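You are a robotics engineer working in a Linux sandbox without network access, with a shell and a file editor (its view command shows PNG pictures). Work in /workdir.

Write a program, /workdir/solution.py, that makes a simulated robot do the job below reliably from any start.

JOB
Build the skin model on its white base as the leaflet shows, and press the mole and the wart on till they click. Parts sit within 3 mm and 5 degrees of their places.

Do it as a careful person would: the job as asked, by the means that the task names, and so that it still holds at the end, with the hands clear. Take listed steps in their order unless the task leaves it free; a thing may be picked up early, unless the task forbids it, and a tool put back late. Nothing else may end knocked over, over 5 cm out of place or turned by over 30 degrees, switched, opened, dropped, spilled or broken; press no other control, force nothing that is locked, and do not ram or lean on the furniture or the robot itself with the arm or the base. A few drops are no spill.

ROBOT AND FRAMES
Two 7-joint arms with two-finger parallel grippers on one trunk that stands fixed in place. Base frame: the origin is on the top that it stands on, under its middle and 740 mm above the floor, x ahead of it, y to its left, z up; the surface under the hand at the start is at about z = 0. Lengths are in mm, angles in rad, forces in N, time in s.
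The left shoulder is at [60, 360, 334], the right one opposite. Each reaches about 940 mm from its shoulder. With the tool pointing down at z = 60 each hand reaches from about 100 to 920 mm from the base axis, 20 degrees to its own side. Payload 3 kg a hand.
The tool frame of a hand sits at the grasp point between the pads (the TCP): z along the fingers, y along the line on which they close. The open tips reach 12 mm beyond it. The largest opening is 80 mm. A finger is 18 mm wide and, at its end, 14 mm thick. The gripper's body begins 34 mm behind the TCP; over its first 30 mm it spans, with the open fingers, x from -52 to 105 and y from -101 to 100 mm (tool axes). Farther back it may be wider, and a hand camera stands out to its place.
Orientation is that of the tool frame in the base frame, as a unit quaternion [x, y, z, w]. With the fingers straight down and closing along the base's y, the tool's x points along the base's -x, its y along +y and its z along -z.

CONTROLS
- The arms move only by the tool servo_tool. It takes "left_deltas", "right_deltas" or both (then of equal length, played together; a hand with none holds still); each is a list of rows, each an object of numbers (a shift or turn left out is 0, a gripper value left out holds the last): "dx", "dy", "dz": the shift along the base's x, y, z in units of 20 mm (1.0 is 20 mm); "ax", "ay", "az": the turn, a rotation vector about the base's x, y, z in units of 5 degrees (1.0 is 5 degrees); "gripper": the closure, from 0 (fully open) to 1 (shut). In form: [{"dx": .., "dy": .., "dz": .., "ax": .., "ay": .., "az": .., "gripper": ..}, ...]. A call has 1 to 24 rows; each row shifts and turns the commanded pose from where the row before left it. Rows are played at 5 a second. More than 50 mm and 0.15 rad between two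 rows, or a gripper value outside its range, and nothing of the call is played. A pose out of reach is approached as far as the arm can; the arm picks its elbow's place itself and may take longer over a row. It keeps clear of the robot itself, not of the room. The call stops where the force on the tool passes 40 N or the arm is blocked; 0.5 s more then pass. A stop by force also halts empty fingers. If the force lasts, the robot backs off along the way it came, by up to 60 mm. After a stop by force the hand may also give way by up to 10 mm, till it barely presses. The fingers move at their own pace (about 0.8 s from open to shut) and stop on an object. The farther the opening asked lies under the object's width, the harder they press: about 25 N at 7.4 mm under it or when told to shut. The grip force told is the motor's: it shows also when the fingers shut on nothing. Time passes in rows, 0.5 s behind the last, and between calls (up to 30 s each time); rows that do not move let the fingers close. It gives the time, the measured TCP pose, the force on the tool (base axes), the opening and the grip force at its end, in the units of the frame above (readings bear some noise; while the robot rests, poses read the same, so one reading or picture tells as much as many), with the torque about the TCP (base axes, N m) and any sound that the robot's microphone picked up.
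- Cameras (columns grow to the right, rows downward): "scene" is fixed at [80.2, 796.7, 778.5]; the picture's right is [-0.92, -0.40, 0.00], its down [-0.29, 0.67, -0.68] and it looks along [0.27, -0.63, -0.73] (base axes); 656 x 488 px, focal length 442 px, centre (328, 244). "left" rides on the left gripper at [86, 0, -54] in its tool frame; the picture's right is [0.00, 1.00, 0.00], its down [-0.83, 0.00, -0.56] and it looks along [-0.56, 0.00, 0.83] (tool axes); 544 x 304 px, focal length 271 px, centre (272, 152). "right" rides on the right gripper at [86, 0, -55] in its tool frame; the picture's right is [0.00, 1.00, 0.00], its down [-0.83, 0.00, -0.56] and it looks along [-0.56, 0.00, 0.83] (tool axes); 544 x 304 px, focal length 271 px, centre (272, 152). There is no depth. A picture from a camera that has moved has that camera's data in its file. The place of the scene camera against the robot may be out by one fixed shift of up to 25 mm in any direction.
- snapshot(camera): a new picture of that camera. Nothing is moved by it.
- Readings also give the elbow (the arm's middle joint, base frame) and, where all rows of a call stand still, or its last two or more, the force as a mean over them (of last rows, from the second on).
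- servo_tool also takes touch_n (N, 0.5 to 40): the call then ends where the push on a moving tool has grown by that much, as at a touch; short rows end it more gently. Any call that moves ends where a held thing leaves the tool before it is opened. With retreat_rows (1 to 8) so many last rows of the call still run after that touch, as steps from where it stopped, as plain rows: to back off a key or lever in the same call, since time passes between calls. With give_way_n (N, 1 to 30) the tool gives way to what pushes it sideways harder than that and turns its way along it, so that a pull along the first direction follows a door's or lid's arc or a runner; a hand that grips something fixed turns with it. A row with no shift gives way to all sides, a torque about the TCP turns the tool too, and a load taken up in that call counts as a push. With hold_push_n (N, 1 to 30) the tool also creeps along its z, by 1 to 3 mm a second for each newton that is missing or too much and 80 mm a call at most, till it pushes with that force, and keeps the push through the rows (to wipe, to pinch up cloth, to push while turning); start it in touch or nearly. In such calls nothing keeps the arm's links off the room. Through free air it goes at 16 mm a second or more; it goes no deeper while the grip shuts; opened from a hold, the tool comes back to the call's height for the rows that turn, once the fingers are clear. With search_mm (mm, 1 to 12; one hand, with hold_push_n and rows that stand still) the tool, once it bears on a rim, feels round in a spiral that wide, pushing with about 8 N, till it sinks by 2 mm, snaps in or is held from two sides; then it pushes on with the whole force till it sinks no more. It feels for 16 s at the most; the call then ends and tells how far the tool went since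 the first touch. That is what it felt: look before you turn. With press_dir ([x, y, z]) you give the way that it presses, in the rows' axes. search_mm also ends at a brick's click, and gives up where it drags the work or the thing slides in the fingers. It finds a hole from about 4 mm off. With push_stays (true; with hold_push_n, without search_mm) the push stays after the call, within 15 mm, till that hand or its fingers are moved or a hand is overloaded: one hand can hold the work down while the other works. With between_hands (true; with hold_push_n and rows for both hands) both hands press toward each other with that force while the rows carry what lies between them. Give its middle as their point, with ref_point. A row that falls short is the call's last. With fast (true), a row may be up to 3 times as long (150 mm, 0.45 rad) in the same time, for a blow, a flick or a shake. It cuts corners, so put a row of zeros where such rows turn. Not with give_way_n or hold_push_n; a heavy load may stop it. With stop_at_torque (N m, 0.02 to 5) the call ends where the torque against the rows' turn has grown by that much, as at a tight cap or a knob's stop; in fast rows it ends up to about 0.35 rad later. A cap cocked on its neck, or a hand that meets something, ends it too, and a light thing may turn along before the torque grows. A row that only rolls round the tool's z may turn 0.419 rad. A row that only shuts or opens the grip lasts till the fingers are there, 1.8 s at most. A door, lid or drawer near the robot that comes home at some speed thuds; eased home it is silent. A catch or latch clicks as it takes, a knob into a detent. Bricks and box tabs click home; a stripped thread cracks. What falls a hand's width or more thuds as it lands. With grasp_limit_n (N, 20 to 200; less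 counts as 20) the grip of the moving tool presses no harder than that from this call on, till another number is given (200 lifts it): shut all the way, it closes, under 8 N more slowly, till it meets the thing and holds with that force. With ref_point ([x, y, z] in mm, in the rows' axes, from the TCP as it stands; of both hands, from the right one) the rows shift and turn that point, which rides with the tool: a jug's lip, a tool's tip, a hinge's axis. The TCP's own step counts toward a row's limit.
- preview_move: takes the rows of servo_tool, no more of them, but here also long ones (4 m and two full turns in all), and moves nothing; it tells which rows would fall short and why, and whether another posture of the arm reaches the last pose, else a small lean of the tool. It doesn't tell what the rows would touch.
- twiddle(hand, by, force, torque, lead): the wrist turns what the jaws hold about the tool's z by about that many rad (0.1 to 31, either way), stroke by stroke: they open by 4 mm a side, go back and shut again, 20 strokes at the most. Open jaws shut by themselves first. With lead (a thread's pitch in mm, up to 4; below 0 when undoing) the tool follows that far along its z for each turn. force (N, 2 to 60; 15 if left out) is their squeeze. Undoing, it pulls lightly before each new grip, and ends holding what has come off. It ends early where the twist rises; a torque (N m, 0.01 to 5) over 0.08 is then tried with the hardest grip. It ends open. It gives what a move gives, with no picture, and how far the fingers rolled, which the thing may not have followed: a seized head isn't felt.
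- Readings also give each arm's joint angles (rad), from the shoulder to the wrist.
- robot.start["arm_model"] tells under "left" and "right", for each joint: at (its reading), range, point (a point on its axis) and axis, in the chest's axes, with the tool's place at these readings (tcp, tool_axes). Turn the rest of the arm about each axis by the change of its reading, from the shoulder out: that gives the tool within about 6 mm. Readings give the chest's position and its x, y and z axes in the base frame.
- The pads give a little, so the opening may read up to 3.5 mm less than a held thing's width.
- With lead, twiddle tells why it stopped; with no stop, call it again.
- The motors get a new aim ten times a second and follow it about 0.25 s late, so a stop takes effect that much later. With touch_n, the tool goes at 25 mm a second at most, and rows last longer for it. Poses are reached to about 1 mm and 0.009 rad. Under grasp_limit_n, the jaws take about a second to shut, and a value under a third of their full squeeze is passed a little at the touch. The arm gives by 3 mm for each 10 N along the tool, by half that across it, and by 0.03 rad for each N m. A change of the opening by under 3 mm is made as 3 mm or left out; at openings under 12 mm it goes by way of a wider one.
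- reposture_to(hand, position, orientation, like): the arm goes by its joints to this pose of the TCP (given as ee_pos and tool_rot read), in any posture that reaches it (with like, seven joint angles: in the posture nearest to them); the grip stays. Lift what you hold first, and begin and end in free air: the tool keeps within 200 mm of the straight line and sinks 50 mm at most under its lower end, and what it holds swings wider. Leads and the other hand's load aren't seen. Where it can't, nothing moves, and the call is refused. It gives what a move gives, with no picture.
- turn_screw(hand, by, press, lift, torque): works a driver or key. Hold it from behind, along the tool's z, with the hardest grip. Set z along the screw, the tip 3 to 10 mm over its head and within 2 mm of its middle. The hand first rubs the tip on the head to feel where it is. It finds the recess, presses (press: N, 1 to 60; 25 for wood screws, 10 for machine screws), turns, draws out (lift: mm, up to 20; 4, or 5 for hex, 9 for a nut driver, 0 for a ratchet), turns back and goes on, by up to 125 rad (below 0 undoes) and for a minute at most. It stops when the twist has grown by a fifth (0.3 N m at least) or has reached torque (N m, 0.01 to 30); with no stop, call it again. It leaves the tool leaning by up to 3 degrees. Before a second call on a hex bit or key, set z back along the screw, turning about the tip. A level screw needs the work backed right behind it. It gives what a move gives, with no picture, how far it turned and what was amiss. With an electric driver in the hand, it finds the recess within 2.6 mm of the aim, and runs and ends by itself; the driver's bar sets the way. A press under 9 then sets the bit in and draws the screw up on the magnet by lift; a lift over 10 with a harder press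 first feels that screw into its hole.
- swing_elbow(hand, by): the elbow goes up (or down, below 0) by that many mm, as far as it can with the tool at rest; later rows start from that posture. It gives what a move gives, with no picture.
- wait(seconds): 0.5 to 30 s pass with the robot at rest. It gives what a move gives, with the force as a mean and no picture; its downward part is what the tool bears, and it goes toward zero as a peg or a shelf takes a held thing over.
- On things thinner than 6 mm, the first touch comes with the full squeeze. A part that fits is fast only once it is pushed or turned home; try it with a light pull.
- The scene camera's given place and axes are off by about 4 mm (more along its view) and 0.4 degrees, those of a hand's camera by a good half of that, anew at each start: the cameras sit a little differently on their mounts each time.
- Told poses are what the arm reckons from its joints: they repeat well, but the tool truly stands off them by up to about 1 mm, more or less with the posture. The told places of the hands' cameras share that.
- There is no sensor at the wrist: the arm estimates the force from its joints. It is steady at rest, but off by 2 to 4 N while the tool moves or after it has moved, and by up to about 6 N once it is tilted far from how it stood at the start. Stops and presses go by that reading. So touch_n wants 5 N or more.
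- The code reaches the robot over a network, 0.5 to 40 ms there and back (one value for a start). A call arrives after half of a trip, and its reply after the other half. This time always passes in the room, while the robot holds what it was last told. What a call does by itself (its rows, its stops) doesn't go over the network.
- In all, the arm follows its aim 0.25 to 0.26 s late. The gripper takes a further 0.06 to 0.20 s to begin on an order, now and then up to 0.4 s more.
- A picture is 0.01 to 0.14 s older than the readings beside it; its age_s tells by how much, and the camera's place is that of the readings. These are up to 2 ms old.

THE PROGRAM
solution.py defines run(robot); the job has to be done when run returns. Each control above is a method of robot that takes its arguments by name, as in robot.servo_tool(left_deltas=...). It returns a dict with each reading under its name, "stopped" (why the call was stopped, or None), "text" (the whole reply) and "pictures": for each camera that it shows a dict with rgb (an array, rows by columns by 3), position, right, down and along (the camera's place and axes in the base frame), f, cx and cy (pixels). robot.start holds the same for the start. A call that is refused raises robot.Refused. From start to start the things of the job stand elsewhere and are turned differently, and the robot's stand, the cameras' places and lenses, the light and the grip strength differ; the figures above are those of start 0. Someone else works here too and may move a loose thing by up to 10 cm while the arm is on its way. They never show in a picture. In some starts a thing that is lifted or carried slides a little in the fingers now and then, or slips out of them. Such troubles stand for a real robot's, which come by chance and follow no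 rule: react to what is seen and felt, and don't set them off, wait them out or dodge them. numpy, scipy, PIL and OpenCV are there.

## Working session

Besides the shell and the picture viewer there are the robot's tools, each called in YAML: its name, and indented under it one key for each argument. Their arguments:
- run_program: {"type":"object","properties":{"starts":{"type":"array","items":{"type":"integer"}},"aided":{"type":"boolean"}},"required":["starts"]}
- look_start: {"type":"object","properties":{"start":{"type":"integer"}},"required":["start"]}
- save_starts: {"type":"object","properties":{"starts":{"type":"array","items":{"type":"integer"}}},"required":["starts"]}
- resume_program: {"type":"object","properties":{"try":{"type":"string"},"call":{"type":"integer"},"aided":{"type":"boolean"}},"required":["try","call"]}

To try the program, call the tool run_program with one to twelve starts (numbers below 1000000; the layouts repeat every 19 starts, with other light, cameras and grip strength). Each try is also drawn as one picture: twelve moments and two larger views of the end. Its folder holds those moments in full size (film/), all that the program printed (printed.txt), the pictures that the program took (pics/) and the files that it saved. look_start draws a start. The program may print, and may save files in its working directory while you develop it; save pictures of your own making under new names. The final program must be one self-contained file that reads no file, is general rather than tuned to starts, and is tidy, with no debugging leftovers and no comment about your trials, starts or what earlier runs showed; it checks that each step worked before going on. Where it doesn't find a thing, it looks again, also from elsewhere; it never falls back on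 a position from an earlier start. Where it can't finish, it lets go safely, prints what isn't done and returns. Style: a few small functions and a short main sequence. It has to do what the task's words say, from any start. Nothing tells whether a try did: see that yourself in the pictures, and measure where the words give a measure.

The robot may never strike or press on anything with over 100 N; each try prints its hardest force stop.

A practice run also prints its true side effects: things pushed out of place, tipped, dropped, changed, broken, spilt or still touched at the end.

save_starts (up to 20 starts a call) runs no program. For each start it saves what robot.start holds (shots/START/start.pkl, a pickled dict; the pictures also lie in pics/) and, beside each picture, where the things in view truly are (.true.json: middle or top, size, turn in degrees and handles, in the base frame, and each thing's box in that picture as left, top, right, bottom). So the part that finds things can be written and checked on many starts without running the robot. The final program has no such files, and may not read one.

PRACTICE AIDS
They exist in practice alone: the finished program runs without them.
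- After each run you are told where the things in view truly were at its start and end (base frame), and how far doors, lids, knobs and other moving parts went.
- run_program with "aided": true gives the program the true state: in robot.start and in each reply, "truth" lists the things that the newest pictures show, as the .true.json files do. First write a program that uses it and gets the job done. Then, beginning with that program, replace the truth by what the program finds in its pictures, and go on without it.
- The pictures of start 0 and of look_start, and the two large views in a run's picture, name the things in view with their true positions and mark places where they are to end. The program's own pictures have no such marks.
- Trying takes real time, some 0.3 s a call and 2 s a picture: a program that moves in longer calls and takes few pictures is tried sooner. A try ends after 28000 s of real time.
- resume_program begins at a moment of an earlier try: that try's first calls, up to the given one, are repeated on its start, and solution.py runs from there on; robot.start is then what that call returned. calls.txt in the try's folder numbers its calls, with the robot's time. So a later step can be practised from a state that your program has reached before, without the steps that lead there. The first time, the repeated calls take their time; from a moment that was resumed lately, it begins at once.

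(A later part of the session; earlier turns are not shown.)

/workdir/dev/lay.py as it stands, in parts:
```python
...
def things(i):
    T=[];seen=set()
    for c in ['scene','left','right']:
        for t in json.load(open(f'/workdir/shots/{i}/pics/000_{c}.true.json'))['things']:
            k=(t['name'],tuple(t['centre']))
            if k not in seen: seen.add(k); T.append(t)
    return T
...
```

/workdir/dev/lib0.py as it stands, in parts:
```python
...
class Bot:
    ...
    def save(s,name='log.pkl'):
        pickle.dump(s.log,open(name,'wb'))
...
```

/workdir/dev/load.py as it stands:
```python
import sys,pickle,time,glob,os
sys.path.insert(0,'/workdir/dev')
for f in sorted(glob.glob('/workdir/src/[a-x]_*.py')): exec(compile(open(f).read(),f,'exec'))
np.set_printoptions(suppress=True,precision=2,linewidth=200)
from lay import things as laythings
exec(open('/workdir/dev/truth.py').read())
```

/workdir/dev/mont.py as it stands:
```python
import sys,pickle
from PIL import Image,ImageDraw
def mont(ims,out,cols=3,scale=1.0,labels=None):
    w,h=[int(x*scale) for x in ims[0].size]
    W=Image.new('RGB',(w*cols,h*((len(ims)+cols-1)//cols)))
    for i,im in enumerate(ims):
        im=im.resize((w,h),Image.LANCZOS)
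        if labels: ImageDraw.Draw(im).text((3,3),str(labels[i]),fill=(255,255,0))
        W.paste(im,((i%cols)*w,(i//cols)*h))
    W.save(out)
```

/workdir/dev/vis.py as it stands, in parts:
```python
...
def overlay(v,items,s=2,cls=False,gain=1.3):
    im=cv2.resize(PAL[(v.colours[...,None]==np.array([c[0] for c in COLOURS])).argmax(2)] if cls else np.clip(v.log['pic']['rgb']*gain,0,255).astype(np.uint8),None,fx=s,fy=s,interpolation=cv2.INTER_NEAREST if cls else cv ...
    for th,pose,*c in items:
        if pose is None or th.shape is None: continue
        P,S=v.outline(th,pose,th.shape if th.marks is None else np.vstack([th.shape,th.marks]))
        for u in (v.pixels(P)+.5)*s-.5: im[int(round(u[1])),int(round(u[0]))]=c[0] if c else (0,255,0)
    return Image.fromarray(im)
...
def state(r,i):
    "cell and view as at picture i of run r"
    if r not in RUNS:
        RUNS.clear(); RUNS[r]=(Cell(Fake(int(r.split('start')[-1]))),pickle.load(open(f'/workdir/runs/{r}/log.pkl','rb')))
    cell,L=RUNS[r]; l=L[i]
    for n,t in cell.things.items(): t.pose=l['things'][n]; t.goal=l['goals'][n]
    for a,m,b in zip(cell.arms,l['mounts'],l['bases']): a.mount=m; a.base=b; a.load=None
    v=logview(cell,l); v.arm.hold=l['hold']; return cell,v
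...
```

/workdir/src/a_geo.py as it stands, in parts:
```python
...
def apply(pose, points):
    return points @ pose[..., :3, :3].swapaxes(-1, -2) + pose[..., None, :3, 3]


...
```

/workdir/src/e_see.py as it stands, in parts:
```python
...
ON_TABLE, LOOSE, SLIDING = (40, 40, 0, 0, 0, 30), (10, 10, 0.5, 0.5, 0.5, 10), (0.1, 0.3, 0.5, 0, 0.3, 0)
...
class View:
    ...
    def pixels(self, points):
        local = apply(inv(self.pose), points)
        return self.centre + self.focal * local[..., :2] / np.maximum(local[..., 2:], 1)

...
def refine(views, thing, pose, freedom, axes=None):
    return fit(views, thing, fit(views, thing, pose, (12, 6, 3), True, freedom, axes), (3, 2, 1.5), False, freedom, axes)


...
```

```bash
cd /workdir && for n in 3 15 17 5; do echo == $n; grep -E "DROP|LOST|trouble" runs/022_start$n/dbg.txt | sed -E "s/'(centre|size|yaw|tilt|foot_top_z)': //g" | cut -c1-170; done
```

```text
== 3
 242 #43 c140 DROP fat h 120 went [ 8. -1.] {[408.0, 49.0, 15.0], [160.0, 50.0, 30.0], -101.0, 0, [0.0, 30.0]} [41, 42, 43]
 309 #55 c181 DROP artery h 68 went [ 8. -2.] {[358.0, -202.0, 7.0], [14.0, 50.0, 14.0], -47.0, 16, [-2.0, 16.0]} [53, 54, 55]
 371 #67 c224 DROP vein h 79 went [-6. -7.] {[294.0, -357.0, 7.0], [14.0, 50.0, 14.0], -90.0, 6, [-1.0, 15.0]} [65, 66, 67]
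 441 #79 c268 DROP dermis h 109 went [-16. -11.] {[434.0, -461.0, 22.0], [160.0, 50.0, 44.0], -52.0, 0, [0.0, 44.0]} [77, 78, 79]
 501 #91 c311 DROP left follicle h 113 went [-117.    0.] {[283.0, -250.0, 14.0], [29.0, 20.0, 34.0], 110.0, 90, [0.0, 29.0]} [89, 90, 91]
 570 #103 c353 DROP gland h 87 went [14.  4.] {[539.0, 111.0, 17.0], [29.0, 20.0, 34.0], -7.0, 0, [0.0, 34.0]} [101, 102, 103]
 629 #115 c392 DROP right follicle h 157 went [-53. 143.] {[497.0, 493.0, 10.0], [29.0, 20.0, 34.0], -175.0, 90, [0.0, 20.0]} [113, 114, 115]
 688 #127 c429 DROP skin h 96 went [-5.  1.] {[545.0, 401.0, 7.0], [160.0, 50.0, 14.0], 44.0, 0, [0.0, 14.0]} [125, 126, 127]
 758 #139 c473 DROP left hair h 83 went [72. 11.] {[622.0, -289.0, 3.0], [20.0, 7.0, 96.0], -46.0, 90, [-1.0, 7.0]} [137, 138, 139]
 834 #151 c518 DROP right hair h 72 went [ 34. -55.] {[534.0, -155.0, 3.0], [20.0, 7.0, 96.0], 9.0, 90, [-1.0, 7.0]} [149, 150, 151]
 902 #163 c564 DROP mole h 90 went [2. 2.] {[452.0, 252.0, 8.0], [22.0, 22.0, 16.0], -75.0, 0, [0.0, 16.0]} [161, 162, 163]
 971 #175 c605 DROP wart h 57 went [-22.   4.] {[428.0, -96.0, 11.0], [22.0, 22.0, 16.0], 103.0, 85, [-4.0, 26.0]} [173, 174, 175]
== 15
 197 #33 c114 DROP fat h 100 went [ -7. -11.] {[243.0, -211.0, 15.0], [160.0, 50.0, 30.0], -43.0, 0, [0.0, 30.0]} [31, 32, 33]
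 249 #45 c148 DROP artery h 158 went [-3. -8.] {[247.0, -108.0, 7.0], [14.0, 50.0, 14.0], 0.0, 10, [-1.0, 15.0]} [43, 44, 45]
 307 #57 c185 DROP vein h 135 went [-3. 11.] {[547.0, 11.0, 7.0], [14.0, 50.0, 14.0], -44.0, 44, [-3.0, 17.0]} [55, 56, 57]
 379 #69 c230 DROP dermis h 126 went [38. 25.] {[588.0, -175.0, 22.0], [160.0, 50.0, 44.0], 47.0, 0, [0.0, 44.0]} [67, 68, 69]
 434 #81 c268 DROP left follicle h 129 went [98.  4.] {[598.0, 54.0, 14.0], [29.0, 20.0, 34.0], -30.0, 90, [0.0, 29.0]} [79, 80, 81]
 498 #93 c309 DROP gland h 88 went [ 71. -15.] {[471.0, 285.0, 10.0], [29.0, 20.0, 34.0], 115.0, 90, [0.0, 20.0]} [91, 92, 93]
 557 #105 c346 DROP right follicle h 33 went [-43.  26.] {[457.0, 376.0, 10.0], [29.0, 20.0, 34.0], -99.0, 90, [0.0, 20.0]} [103, 104, 105]
 611 #117 c382 DROP skin h 161 went [-1.  6.] {[399.0, 106.0, 7.0], [160.0, 50.0, 14.0], 46.0, 0, [0.0, 14.0]} [115, 116, 117]
 683 #129 c426 DROP left hair h 39 went [ 41. -40.] {[491.0, 10.0, 3.0], [20.0, 7.0, 96.0], -128.0, 90, [-1.0, 7.0]} [127, 128, 129]
 733 #141 c462 DROP right hair h 165 went [34.  7.] {[334.0, 7.0, 3.0], [20.0, 7.0, 96.0], 118.0, 90, [-1.0, 7.0]} [139, 140, 141]
 802 #153 c504 DROP mole h 104 went [ 8. -1.] {[458.0, 449.0, 8.0], [22.0, 22.0, 16.0], 80.0, 0, [0.0, 16.0]} [151, 152, 153]
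 858 #165 c540 DROP wart h 102 went [-49. -50.] {[301.0, -200.0, 8.0], [22.0, 22.0, 16.0], -20.0, 180, [0.0, 16.0]} [163, 164, 165]
== 17
 259 #43 c150 DROP fat h 118 went [8. 4.] {[508.0, -296.0, 15.0], [160.0, 50.0, 30.0], 115.0, 0, [0.0, 30.0]} [41, 42, 43]
 329 #55 c191 DROP artery h 85 went [-7. 14.] {[543.0, -136.0, 7.0], [14.0, 50.0, 14.0], -91.0, 59, [-3.0, 17.0]} [53, 54, 55]
 385 #67 c227 DROP vein h 139 went [ 7. 17.] {[457.0, 117.0, 7.0], [14.0, 50.0, 14.0], -90.0, 73, [-2.0, 16.0]} [65, 66, 67]
 438 #79 c261 DROP dermis h 131 went [-12.   6.] {[438.0, 56.0, 22.0], [160.0, 50.0, 44.0], -1.0, 0, [0.0, 44.0]} [77, 78, 79]
 495 #91 c296 DROP left follicle h 44 went [-5.  2.] {[495.0, 202.0, 17.0], [29.0, 20.0, 34.0], 84.0, 0, [0.0, 34.0]} [89, 90, 91]
 561 #103 c337 DROP gland h 111 went [ 19. -46.] {[319.0, -46.0, 10.0], [29.0, 20.0, 34.0], -138.0, 90, [0.0, 20.0]} [101, 102, 103]
 631 #115 c381 DROP right follicle h 50 went [-13.  35.] {[287.0, 85.0, 14.0], [29.0, 20.0, 34.0], -120.0, 90, [0.0, 29.0]} [113, 114, 115]
 700 #127 c422 DROP skin h 118 went [-6.  0.] {[344.0, 450.0, 7.0], [160.0, 50.0, 14.0], -175.0, 0, [0.0, 14.0]} [125, 126, 127]
 763 #139 c461 DROP left hair h 126 went [73.  7.] {[523.0, -43.0, 3.0], [20.0, 7.0, 96.0], -58.0, 90, [-1.0, 7.0]} [137, 138, 139]
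 826 #151 c502 DROP right hair h 170 went [273. 257.] {[523.0, -43.0, 3.0], [20.0, 7.0, 96.0], -58.0, 90, [-1.0, 7.0]} [149, 150, 151]
 884 #163 c543 DROP mole h 160 went [-87. 305.] {[413.0, 755.0, 8.0], [22.0, 22.0, 16.0], -154.0, 180, [0.0, 16.0]} [161, 162, 163]
 955 #175 c586 DROP wart h 89 went [ 1. -2.] {[401.0, 148.0, 8.0], [22.0, 22.0, 16.0], 157.0, 0, [0.0, 16.0]} [173, 174, 175]
== 5
 235 #43 c139 DROP fat h 39 went [ 2. -2.] {[302.0, 198.0, 15.0], [160.0, 50.0, 30.0], 41.0, 0, [0.0, 30.0]} [41, 42, 43]
 317 #55 c189 DROP artery h 105 went [ 30. -10.] {[480.0, -260.0, 7.0], [14.0, 50.0, 14.0], -179.0, 126, [-3.0, 17.0]} [53, 54, 55]
 384 #67 c233 DROP vein h 152 went [ 2. -6.] {[402.0, -6.0, 7.0], [14.0, 50.0, 14.0], 134.0, 9, [-1.0, 15.0]} [65, 66, 67]
 453 #79 c274 DROP dermis h 88 went [-3. -8.] {[547.0, -408.0, 22.0], [160.0, 50.0, 44.0], -147.0, 0, [0.0, 44.0]} [77, 78, 79]
 512 #91 c310 DROP left follicle h 70 went [-126.   61.] {[374.0, 61.0, 10.0], [29.0, 20.0, 34.0], 12.0, 90, [0.0, 20.0]} [89, 90, 91]
 584 #103 c354 DROP gland h 93 went [ 52. -82.] {[552.0, -82.0, 10.0], [29.0, 20.0, 34.0], -135.0, 90, [0.0, 20.0]} [101, 102, 103]
 658 #115 c398 DROP right follicle h 111 went [-32.  25.] {[418.0, 75.0, 10.0], [29.0, 20.0, 34.0], 106.0, 90, [0.0, 20.0]} [113, 114, 115]
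 714 #127 c433 DROP skin h 128 went [14. 11.] {[464.0, -39.0, 7.0], [160.0, 50.0, 14.0], -138.0, 0, [0.0, 14.0]} [125, 126, 127]
 780 #139 c472 DROP left hair h 46 went [41. 40.] {[541.0, -210.0, 3.0], [20.0, 7.0, 96.0], 99.0, 90, [-1.0, 7.0]} [137, 138, 139]
 844 #151 c509 DROP right hair h 38 went [41. 90.] {[541.0, -210.0, 3.0], [20.0, 7.0, 96.0], 99.0, 90, [-1.0, 7.0]} [149, 150, 151]
 916 #163 c550 DROP mole h 59 went [5. 2.] {[455.0, 152.0, 8.0], [22.0, 22.0, 16.0], 16.0, 0, [0.0, 16.0]} [161, 162, 163]
 976 #175 c586 DROP wart h 108 went [-21. -10.] {[379.0, -260.0, 8.0], [22.0, 22.0, 16.0], -22.0, 180, [0.0, 16.0]} [173, 174, 175]
```

```bash
cd /workdir && cat > dev/drops.py <<'EOF'
import re
def drops(runs=('022_start3','022_start15','022_start17','022_start5')):
    out=[]
    for r in runs:
        for s in open(f'/workdir/runs/{r}/dbg.txt'):
            m=re.match(r".*DROP (.*) h \d+ went \[.*?\] (\{.*\}) (\[.*\])",s)
            if m: out.append((r,m[1],eval(m[2]),eval(m[3])))
    return out
EOF
cat > dev/t11.py <<'EOF'
exec(open('/workdir/dev/vis.py').read()); from drops import drops
ims=[];lab=[]; keys=sys.argv[1].split(','); crop=int(sys.argv[2]); s=int(sys.argv[3])
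for r,name,t,ii in drops():
    if not any(k in name for k in keys): continue
    for i in ii:
        cell,v=state(r,i); u=np.clip(v.pixels(np.array([t['centre']]))[0],crop,np.array([544,304])-crop)*s
        ims.append(overlay(v,[],s).crop((int(u[0]-crop*s),int(u[1]-crop*s),int(u[0]+crop*s),int(u[1]+crop*s)))); lab.append(f"{r[9:]} {i} {name[-5:]} z{t['centre'][2]:.0f} t{t['tilt']}")
mont(ims,'/workdir/v/m.png',int(sys.argv[4]),1,lab)
EOF
export OMP_NUM_THREADS=1; python dev/t11.py foll,gland 42 2 9
```

```text
(no output)
```

View /workdir/v/m.png

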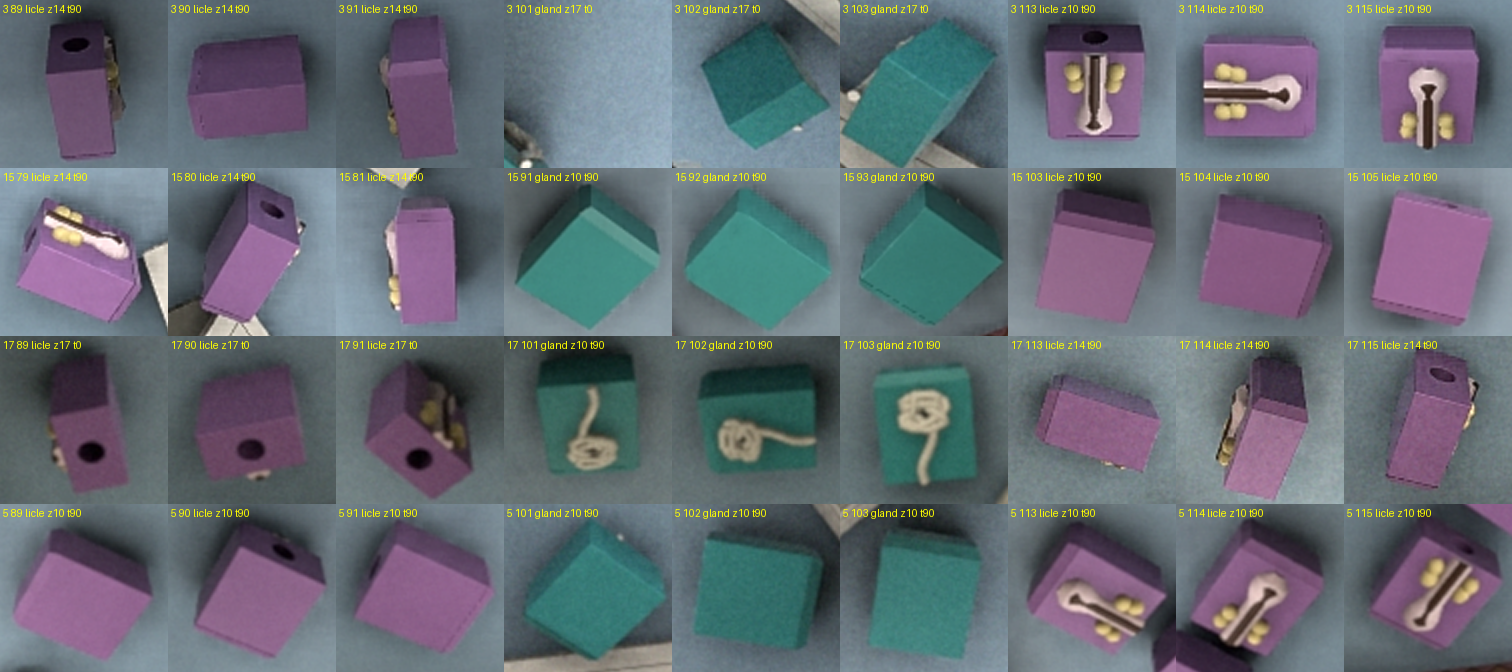

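```bash
cd /workdir && export OMP_NUM_THREADS=1; python dev/t11.py mole,wart 30 3 9; cp v/m.png v/m1.png; python dev/t11.py 'left hair' 100 1 6; python - <<'EOF'
from PIL import Image
a=Image.open('/workdir/v/m1.png'); b=Image.open('/workdir/v/m.png'); c=Image.new('RGB',(max(a.size[0],b.size[0]),a.size[1]+b.size[1])); c.paste(a,(0,0)); c.paste(b,(0,a.size[1])); c.save('/workdir/v/m.png')
EOF
```

```text
(no output)
```

View /workdir/v/m.png

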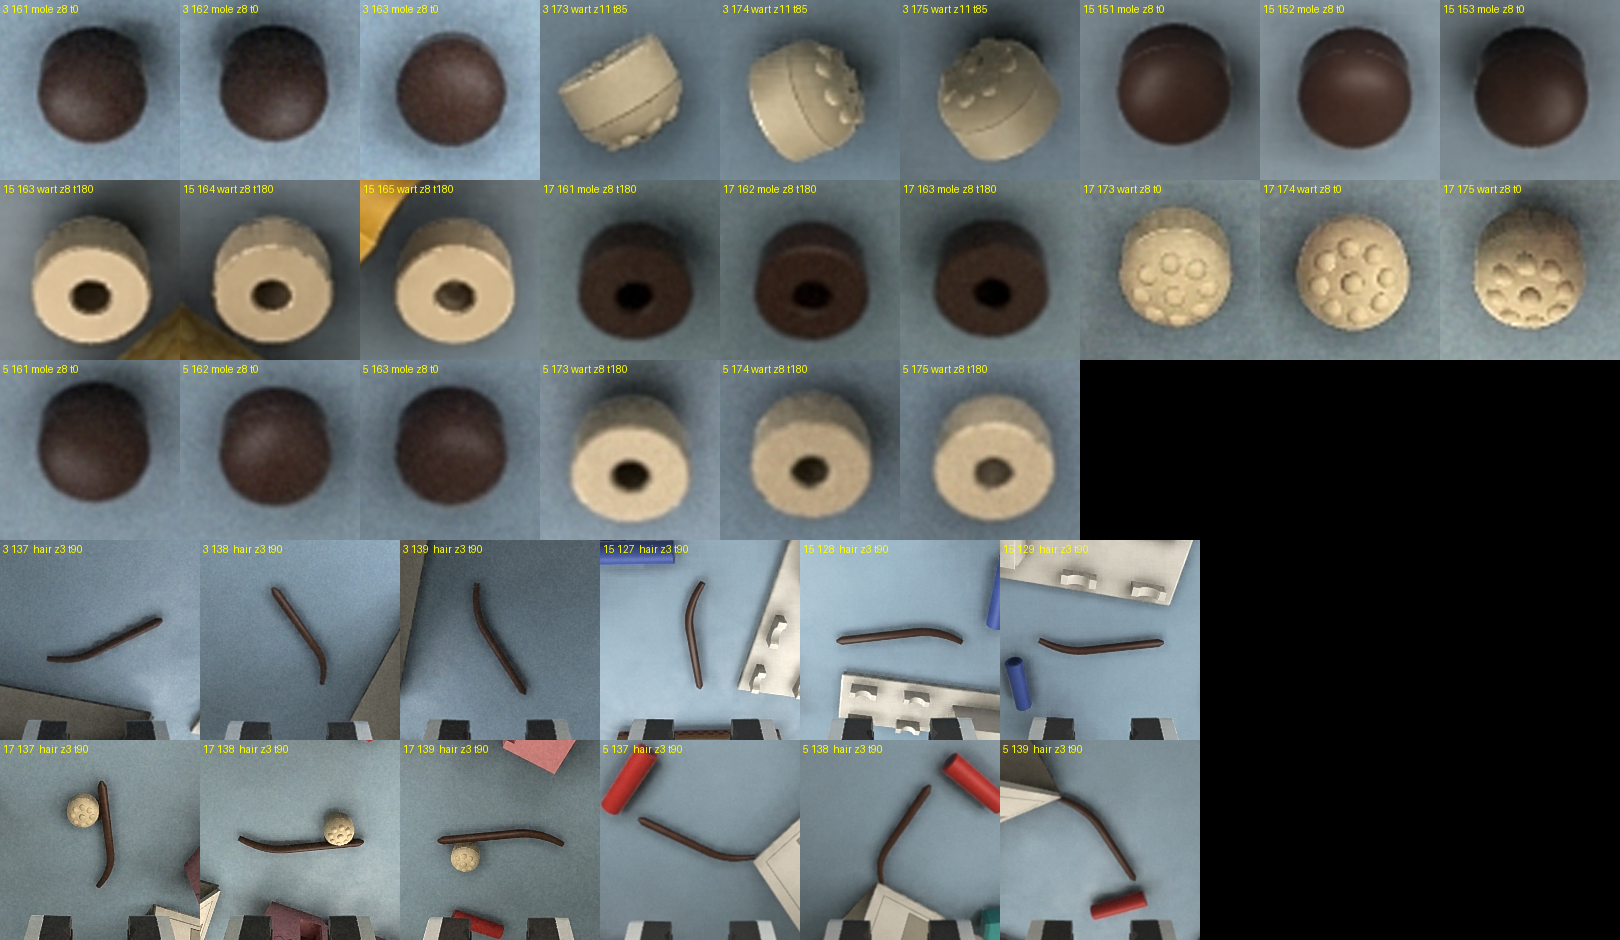

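```bash
cd /workdir && export OMP_NUM_THREADS=1; cat > dev/t12.py <<'EOF'
exec(open('/workdir/dev/vis.py').read())
# rectified top face of the skin
ims=[];lab=[]
for r,ii in (('018_start8',(94,95)),('022_start3',(119,120)),('022_start15',(109,110)),('022_start17',(119,120)),('022_start5',(119,120))):
    for i in ii:
        try: cell,v=state(r,i)
        except Exception as e: print(r,e); continue
        th=cell.things['skin']; print(r,i,v.log['tag'],v.log['part'])
        if th.pose is None: continue
        P=refine([v],th,th.pose,ON_TABLE)
        xs,ys=np.meshgrid(np.arange(-85,85,.25),np.arange(30,-30,-.25)); u=np.float32(v.pixels(apply(P,np.dstack([xs,ys,0*xs+14]))))
        ims.append(Image.fromarray(cv2.remap(v.log['pic']['rgb'],u,None,cv2.INTER_CUBIC))); lab.append(f'{r} {i}')
mont(ims,'/workdir/v/m.png',2,1,lab)
EOF
python dev/t12.py; grep -n skin runs/018_start8/dbg.txt | head -20 | cut -c1-140
```

```text
018_start8 94 inspect locate install install skin
018_start8 95 inspect locate install install skin
022_start3 119 confirm pick skin
022_start3 120 confirm pick skin
022_start15 109 confirm pick skin
022_start15 110 confirm pick skin
022_start17 119 confirm pick skin
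022_start17 120 confirm pick skin
022_start5 119 confirm pick skin
022_start5 120 confirm pick skin
8: 105 #21 c69 survey skin [464.4  88.    0. ] err [ 1.4 -0.   0.  -1.3] tilt 0/0
82: 520 #86 c351 inspect skin True 0.81 [462.3  87.3   0. ] err [-0.7 -0.7  0.  -0.5] tilt 0/0
83: 520 #86 c351 choose skin left 3.1 [ 0.  0. 20.] [ 0.  0. -1.] 
89: 545 #90 c367 TROUBLE in check_hold the skin is not in the fingers
90: 545 #90 c367 TROUBLE in put the skin is not in the fingers
91: 564 #95 c379 inspect skin True 0.87 [412.1 -47.1   0. ] err [  0.1  -0.1   0.  179.8] tilt 180/0
92: 564 #95 c379 choose skin left 5.2 [-20.    0.   17.5] [ 0.  0. -1.] 
98: 613 #102 c411 inspect skin True 0.79 [283.8 -49.5  92.5] err [ -0.2  -0.4   0.5 179.7] tilt 180/0 off goal [0.1 0.5 0.3] [-0.1  0.  -0.1
99: 613 #102 c411 DONE skin
```

```bash
cd /workdir && export OMP_NUM_THREADS=1; sed -i 's/(119,120)/(116,117)/g; s/(109,110)/(106,107)/' dev/t12.py; python dev/t12.py | cut -c1-60
```

```text
018_start8 94 inspect locate install install skin
018_start8 95 inspect locate install install skin
022_start3 116 inspect locate skin
022_start3 117 inspect locate skin
022_start15 106 inspect locate skin
022_start15 107 inspect locate skin
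022_start17 116 inspect locate skin
022_start17 117 inspect locate skin
022_start5 116 inspect locate skin
022_start5 117 inspect locate skin
```

View /workdir/v/m.png

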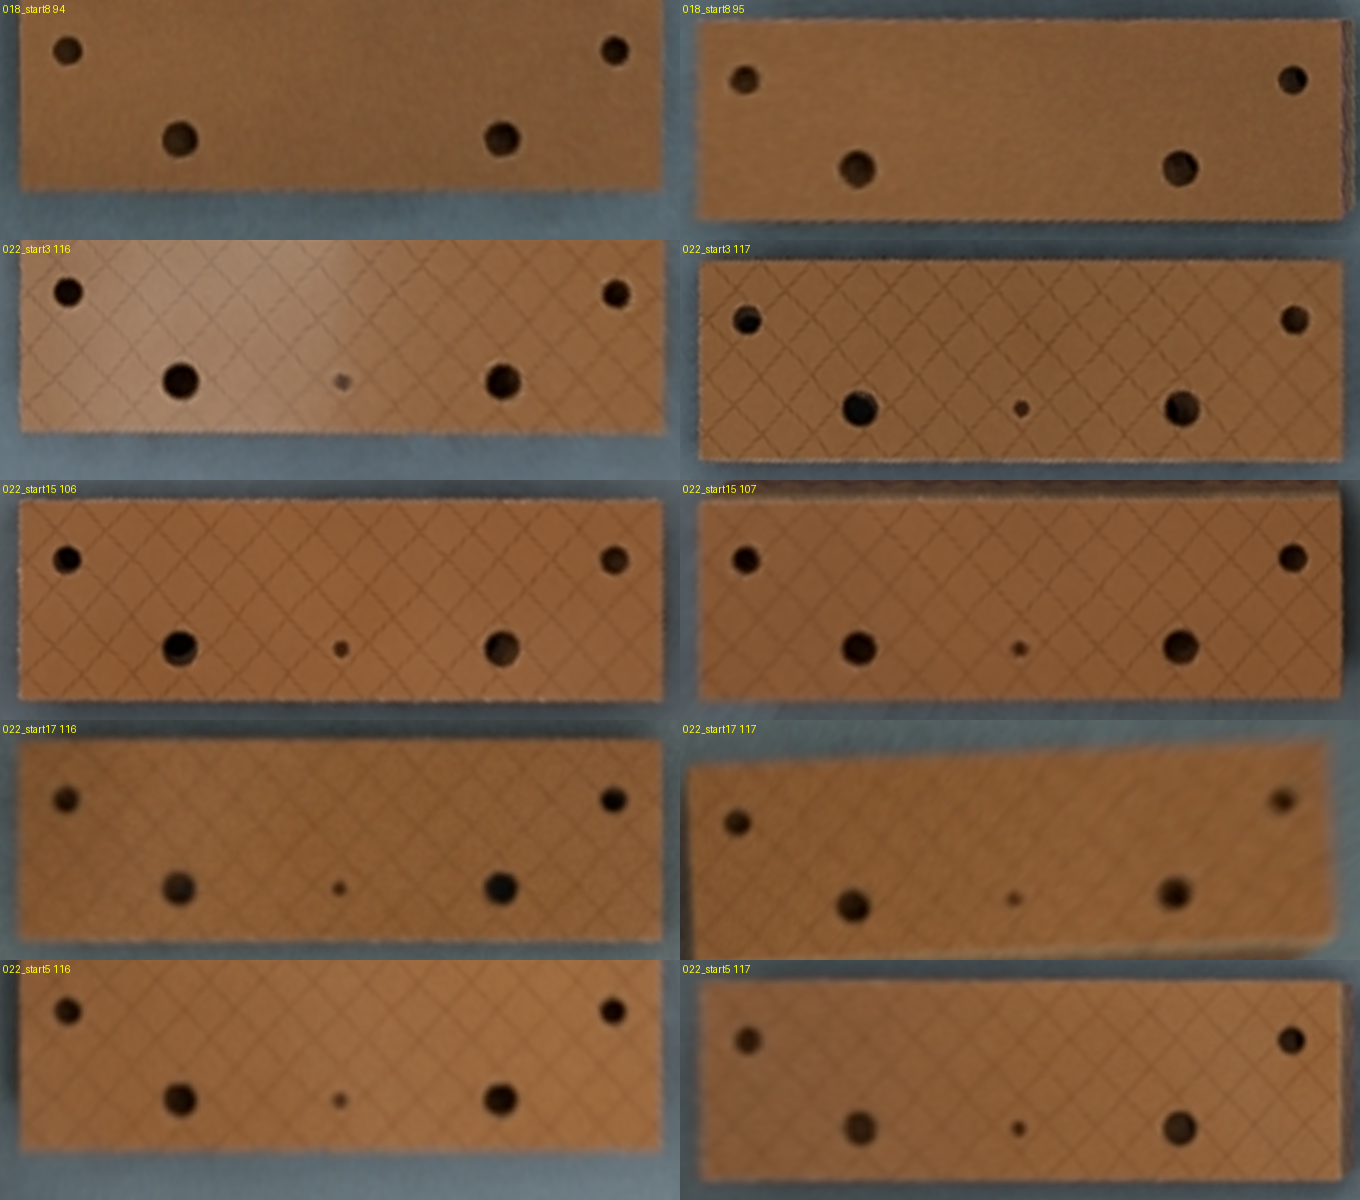

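```bash
cd /workdir && for r in runs/01[4-9]_* runs/02[01]_*; do [ -f $r/dbg.txt ] || continue; grep -B4 -A3 "TROUBLE in check_hold" $r/dbg.txt | grep -E "choose|check_hold|inspect|stop" | cut -c1-150 | sed "s|^|${r:5} |"; done | head -70; grep -l "not in the fingers" runs/*/printed.txt | tr '\n' ' '
```

```text
018_start10  220 #37 c126 stop put stopped (right hand): the held thing left the tool; the commanded pose is now the measured one [(array([278. , 191.5, 127.7]), 
018_start10  220 #37 c126 TROUBLE in put the right arm stopped: stopped (right hand): the held thing left the tool; the commanded pose is now the measured one
018_start10  222 #37 c128 TROUBLE in check_hold the fat is not in the fingers
018_start10  248 #42 c141 inspect fat True 0.85 [279.3 178.8   0. ] err [ 0.3 -0.2  0.  -0.4] tilt 0/0
018_start10  248 #42 c141 choose fat right 3.4 [ 0.  0. 26.] [ 0.  0. -1.] 
018_start10  265 #46 c155 stop leave stopped in row 1 (right hand): the held thing left the tool; the commanded pose is now the measured one [(array([279.5, 179. 
018_start10  265 #46 c155 TROUBLE in pick the right arm stopped: stopped in row 1 (right hand): the held thing left the tool; the commanded pose is now the measur
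018_start10  268 #46 c157 TROUBLE in check_hold the fat is not in the fingers
018_start10  288 #51 c169 inspect fat True 0.85 [275.3 176.1   0. ] err [ 0.3 -0.9  0.  -0.1] tilt 0/0
018_start10  288 #51 c169 choose fat right 3.8 [-8.  0. 26.] [ 0.  0. -1.] 
018_start8  541 #90 c365 stop put stopped (left hand): the held thing left the tool; the commanded pose is now the measured one [(array([320. , -34.1, 182.6]), a
018_start8  541 #90 c365 TROUBLE in put the left arm stopped: stopped (left hand): the held thing left the tool; the commanded pose is now the measured one
018_start8  545 #90 c367 TROUBLE in check_hold the skin is not in the fingers
018_start8  564 #95 c379 inspect skin True 0.87 [412.1 -47.1   0. ] err [  0.1  -0.1   0.  179.8] tilt 180/0
018_start8  564 #95 c379 choose skin left 5.2 [-20.    0.   17.5] [ 0.  0. -1.] 
021_start10  332 #55 c202 stop leave stopped in row 5 (left hand): the held thing left the tool; the commanded pose is now the measured one [(array([ 279. , -361.
021_start10  332 #55 c202 TROUBLE in pick the left arm stopped: stopped in row 5 (left hand): the held thing left the tool; the commanded pose is now the measured
021_start10  336 #55 c205 TROUBLE in check_hold the vein is not in the fingers
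021_start10  358 #60 c218 inspect vein True 0.70 [ 311.7 -334.2    7. ] err [ 0.7 -0.2 -4.  -0.2] tilt 168/0
021_start10  358 #60 c218 choose vein left 7.5 [ 0. 19.  9.] [ 0.  0. -1.] 
021_start14  161 #31 c101 stop leave stopped in row 5 (right hand): the held thing left the tool; the commanded pose is now the measured one [(array([196.6, 137.6
021_start14  161 #31 c101 TROUBLE in pick the right arm stopped: stopped in row 5 (right hand): the held thing left the tool; the commanded pose is now the measur
021_start14  163 #31 c103 TROUBLE in check_hold the fat is not in the fingers
021_start14  181 #36 c115 inspect fat True 0.86 [197.8 129.    0. ] err [-0.2  0.   0.   0.4] tilt 0/0
021_start14  181 #36 c115 choose fat right 2.9 [ 8.  0. 26.] [ 0.  0. -1.] 
021_start9  208 #37 c127 stop leave stopped in row 4 (left hand): the held thing left the tool; the commanded pose is now the measured one [(array([466.1, 127.3,
021_start9  208 #37 c127 TROUBLE in pick the left arm stopped: stopped in row 4 (left hand): the held thing left the tool; the commanded pose is now the measured
021_start9  210 #37 c129 TROUBLE in check_hold the fat is not in the fingers
021_start9  231 #42 c141 inspect fat True 0.86 [460.6 122.5   0. ] err [ 0.6  0.5  0.  -0.3] tilt 0/0
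021_start9  231 #42 c141 choose fat left 3.3 [ 8.  0. 26.] [ 0.  0. -1.] 
```

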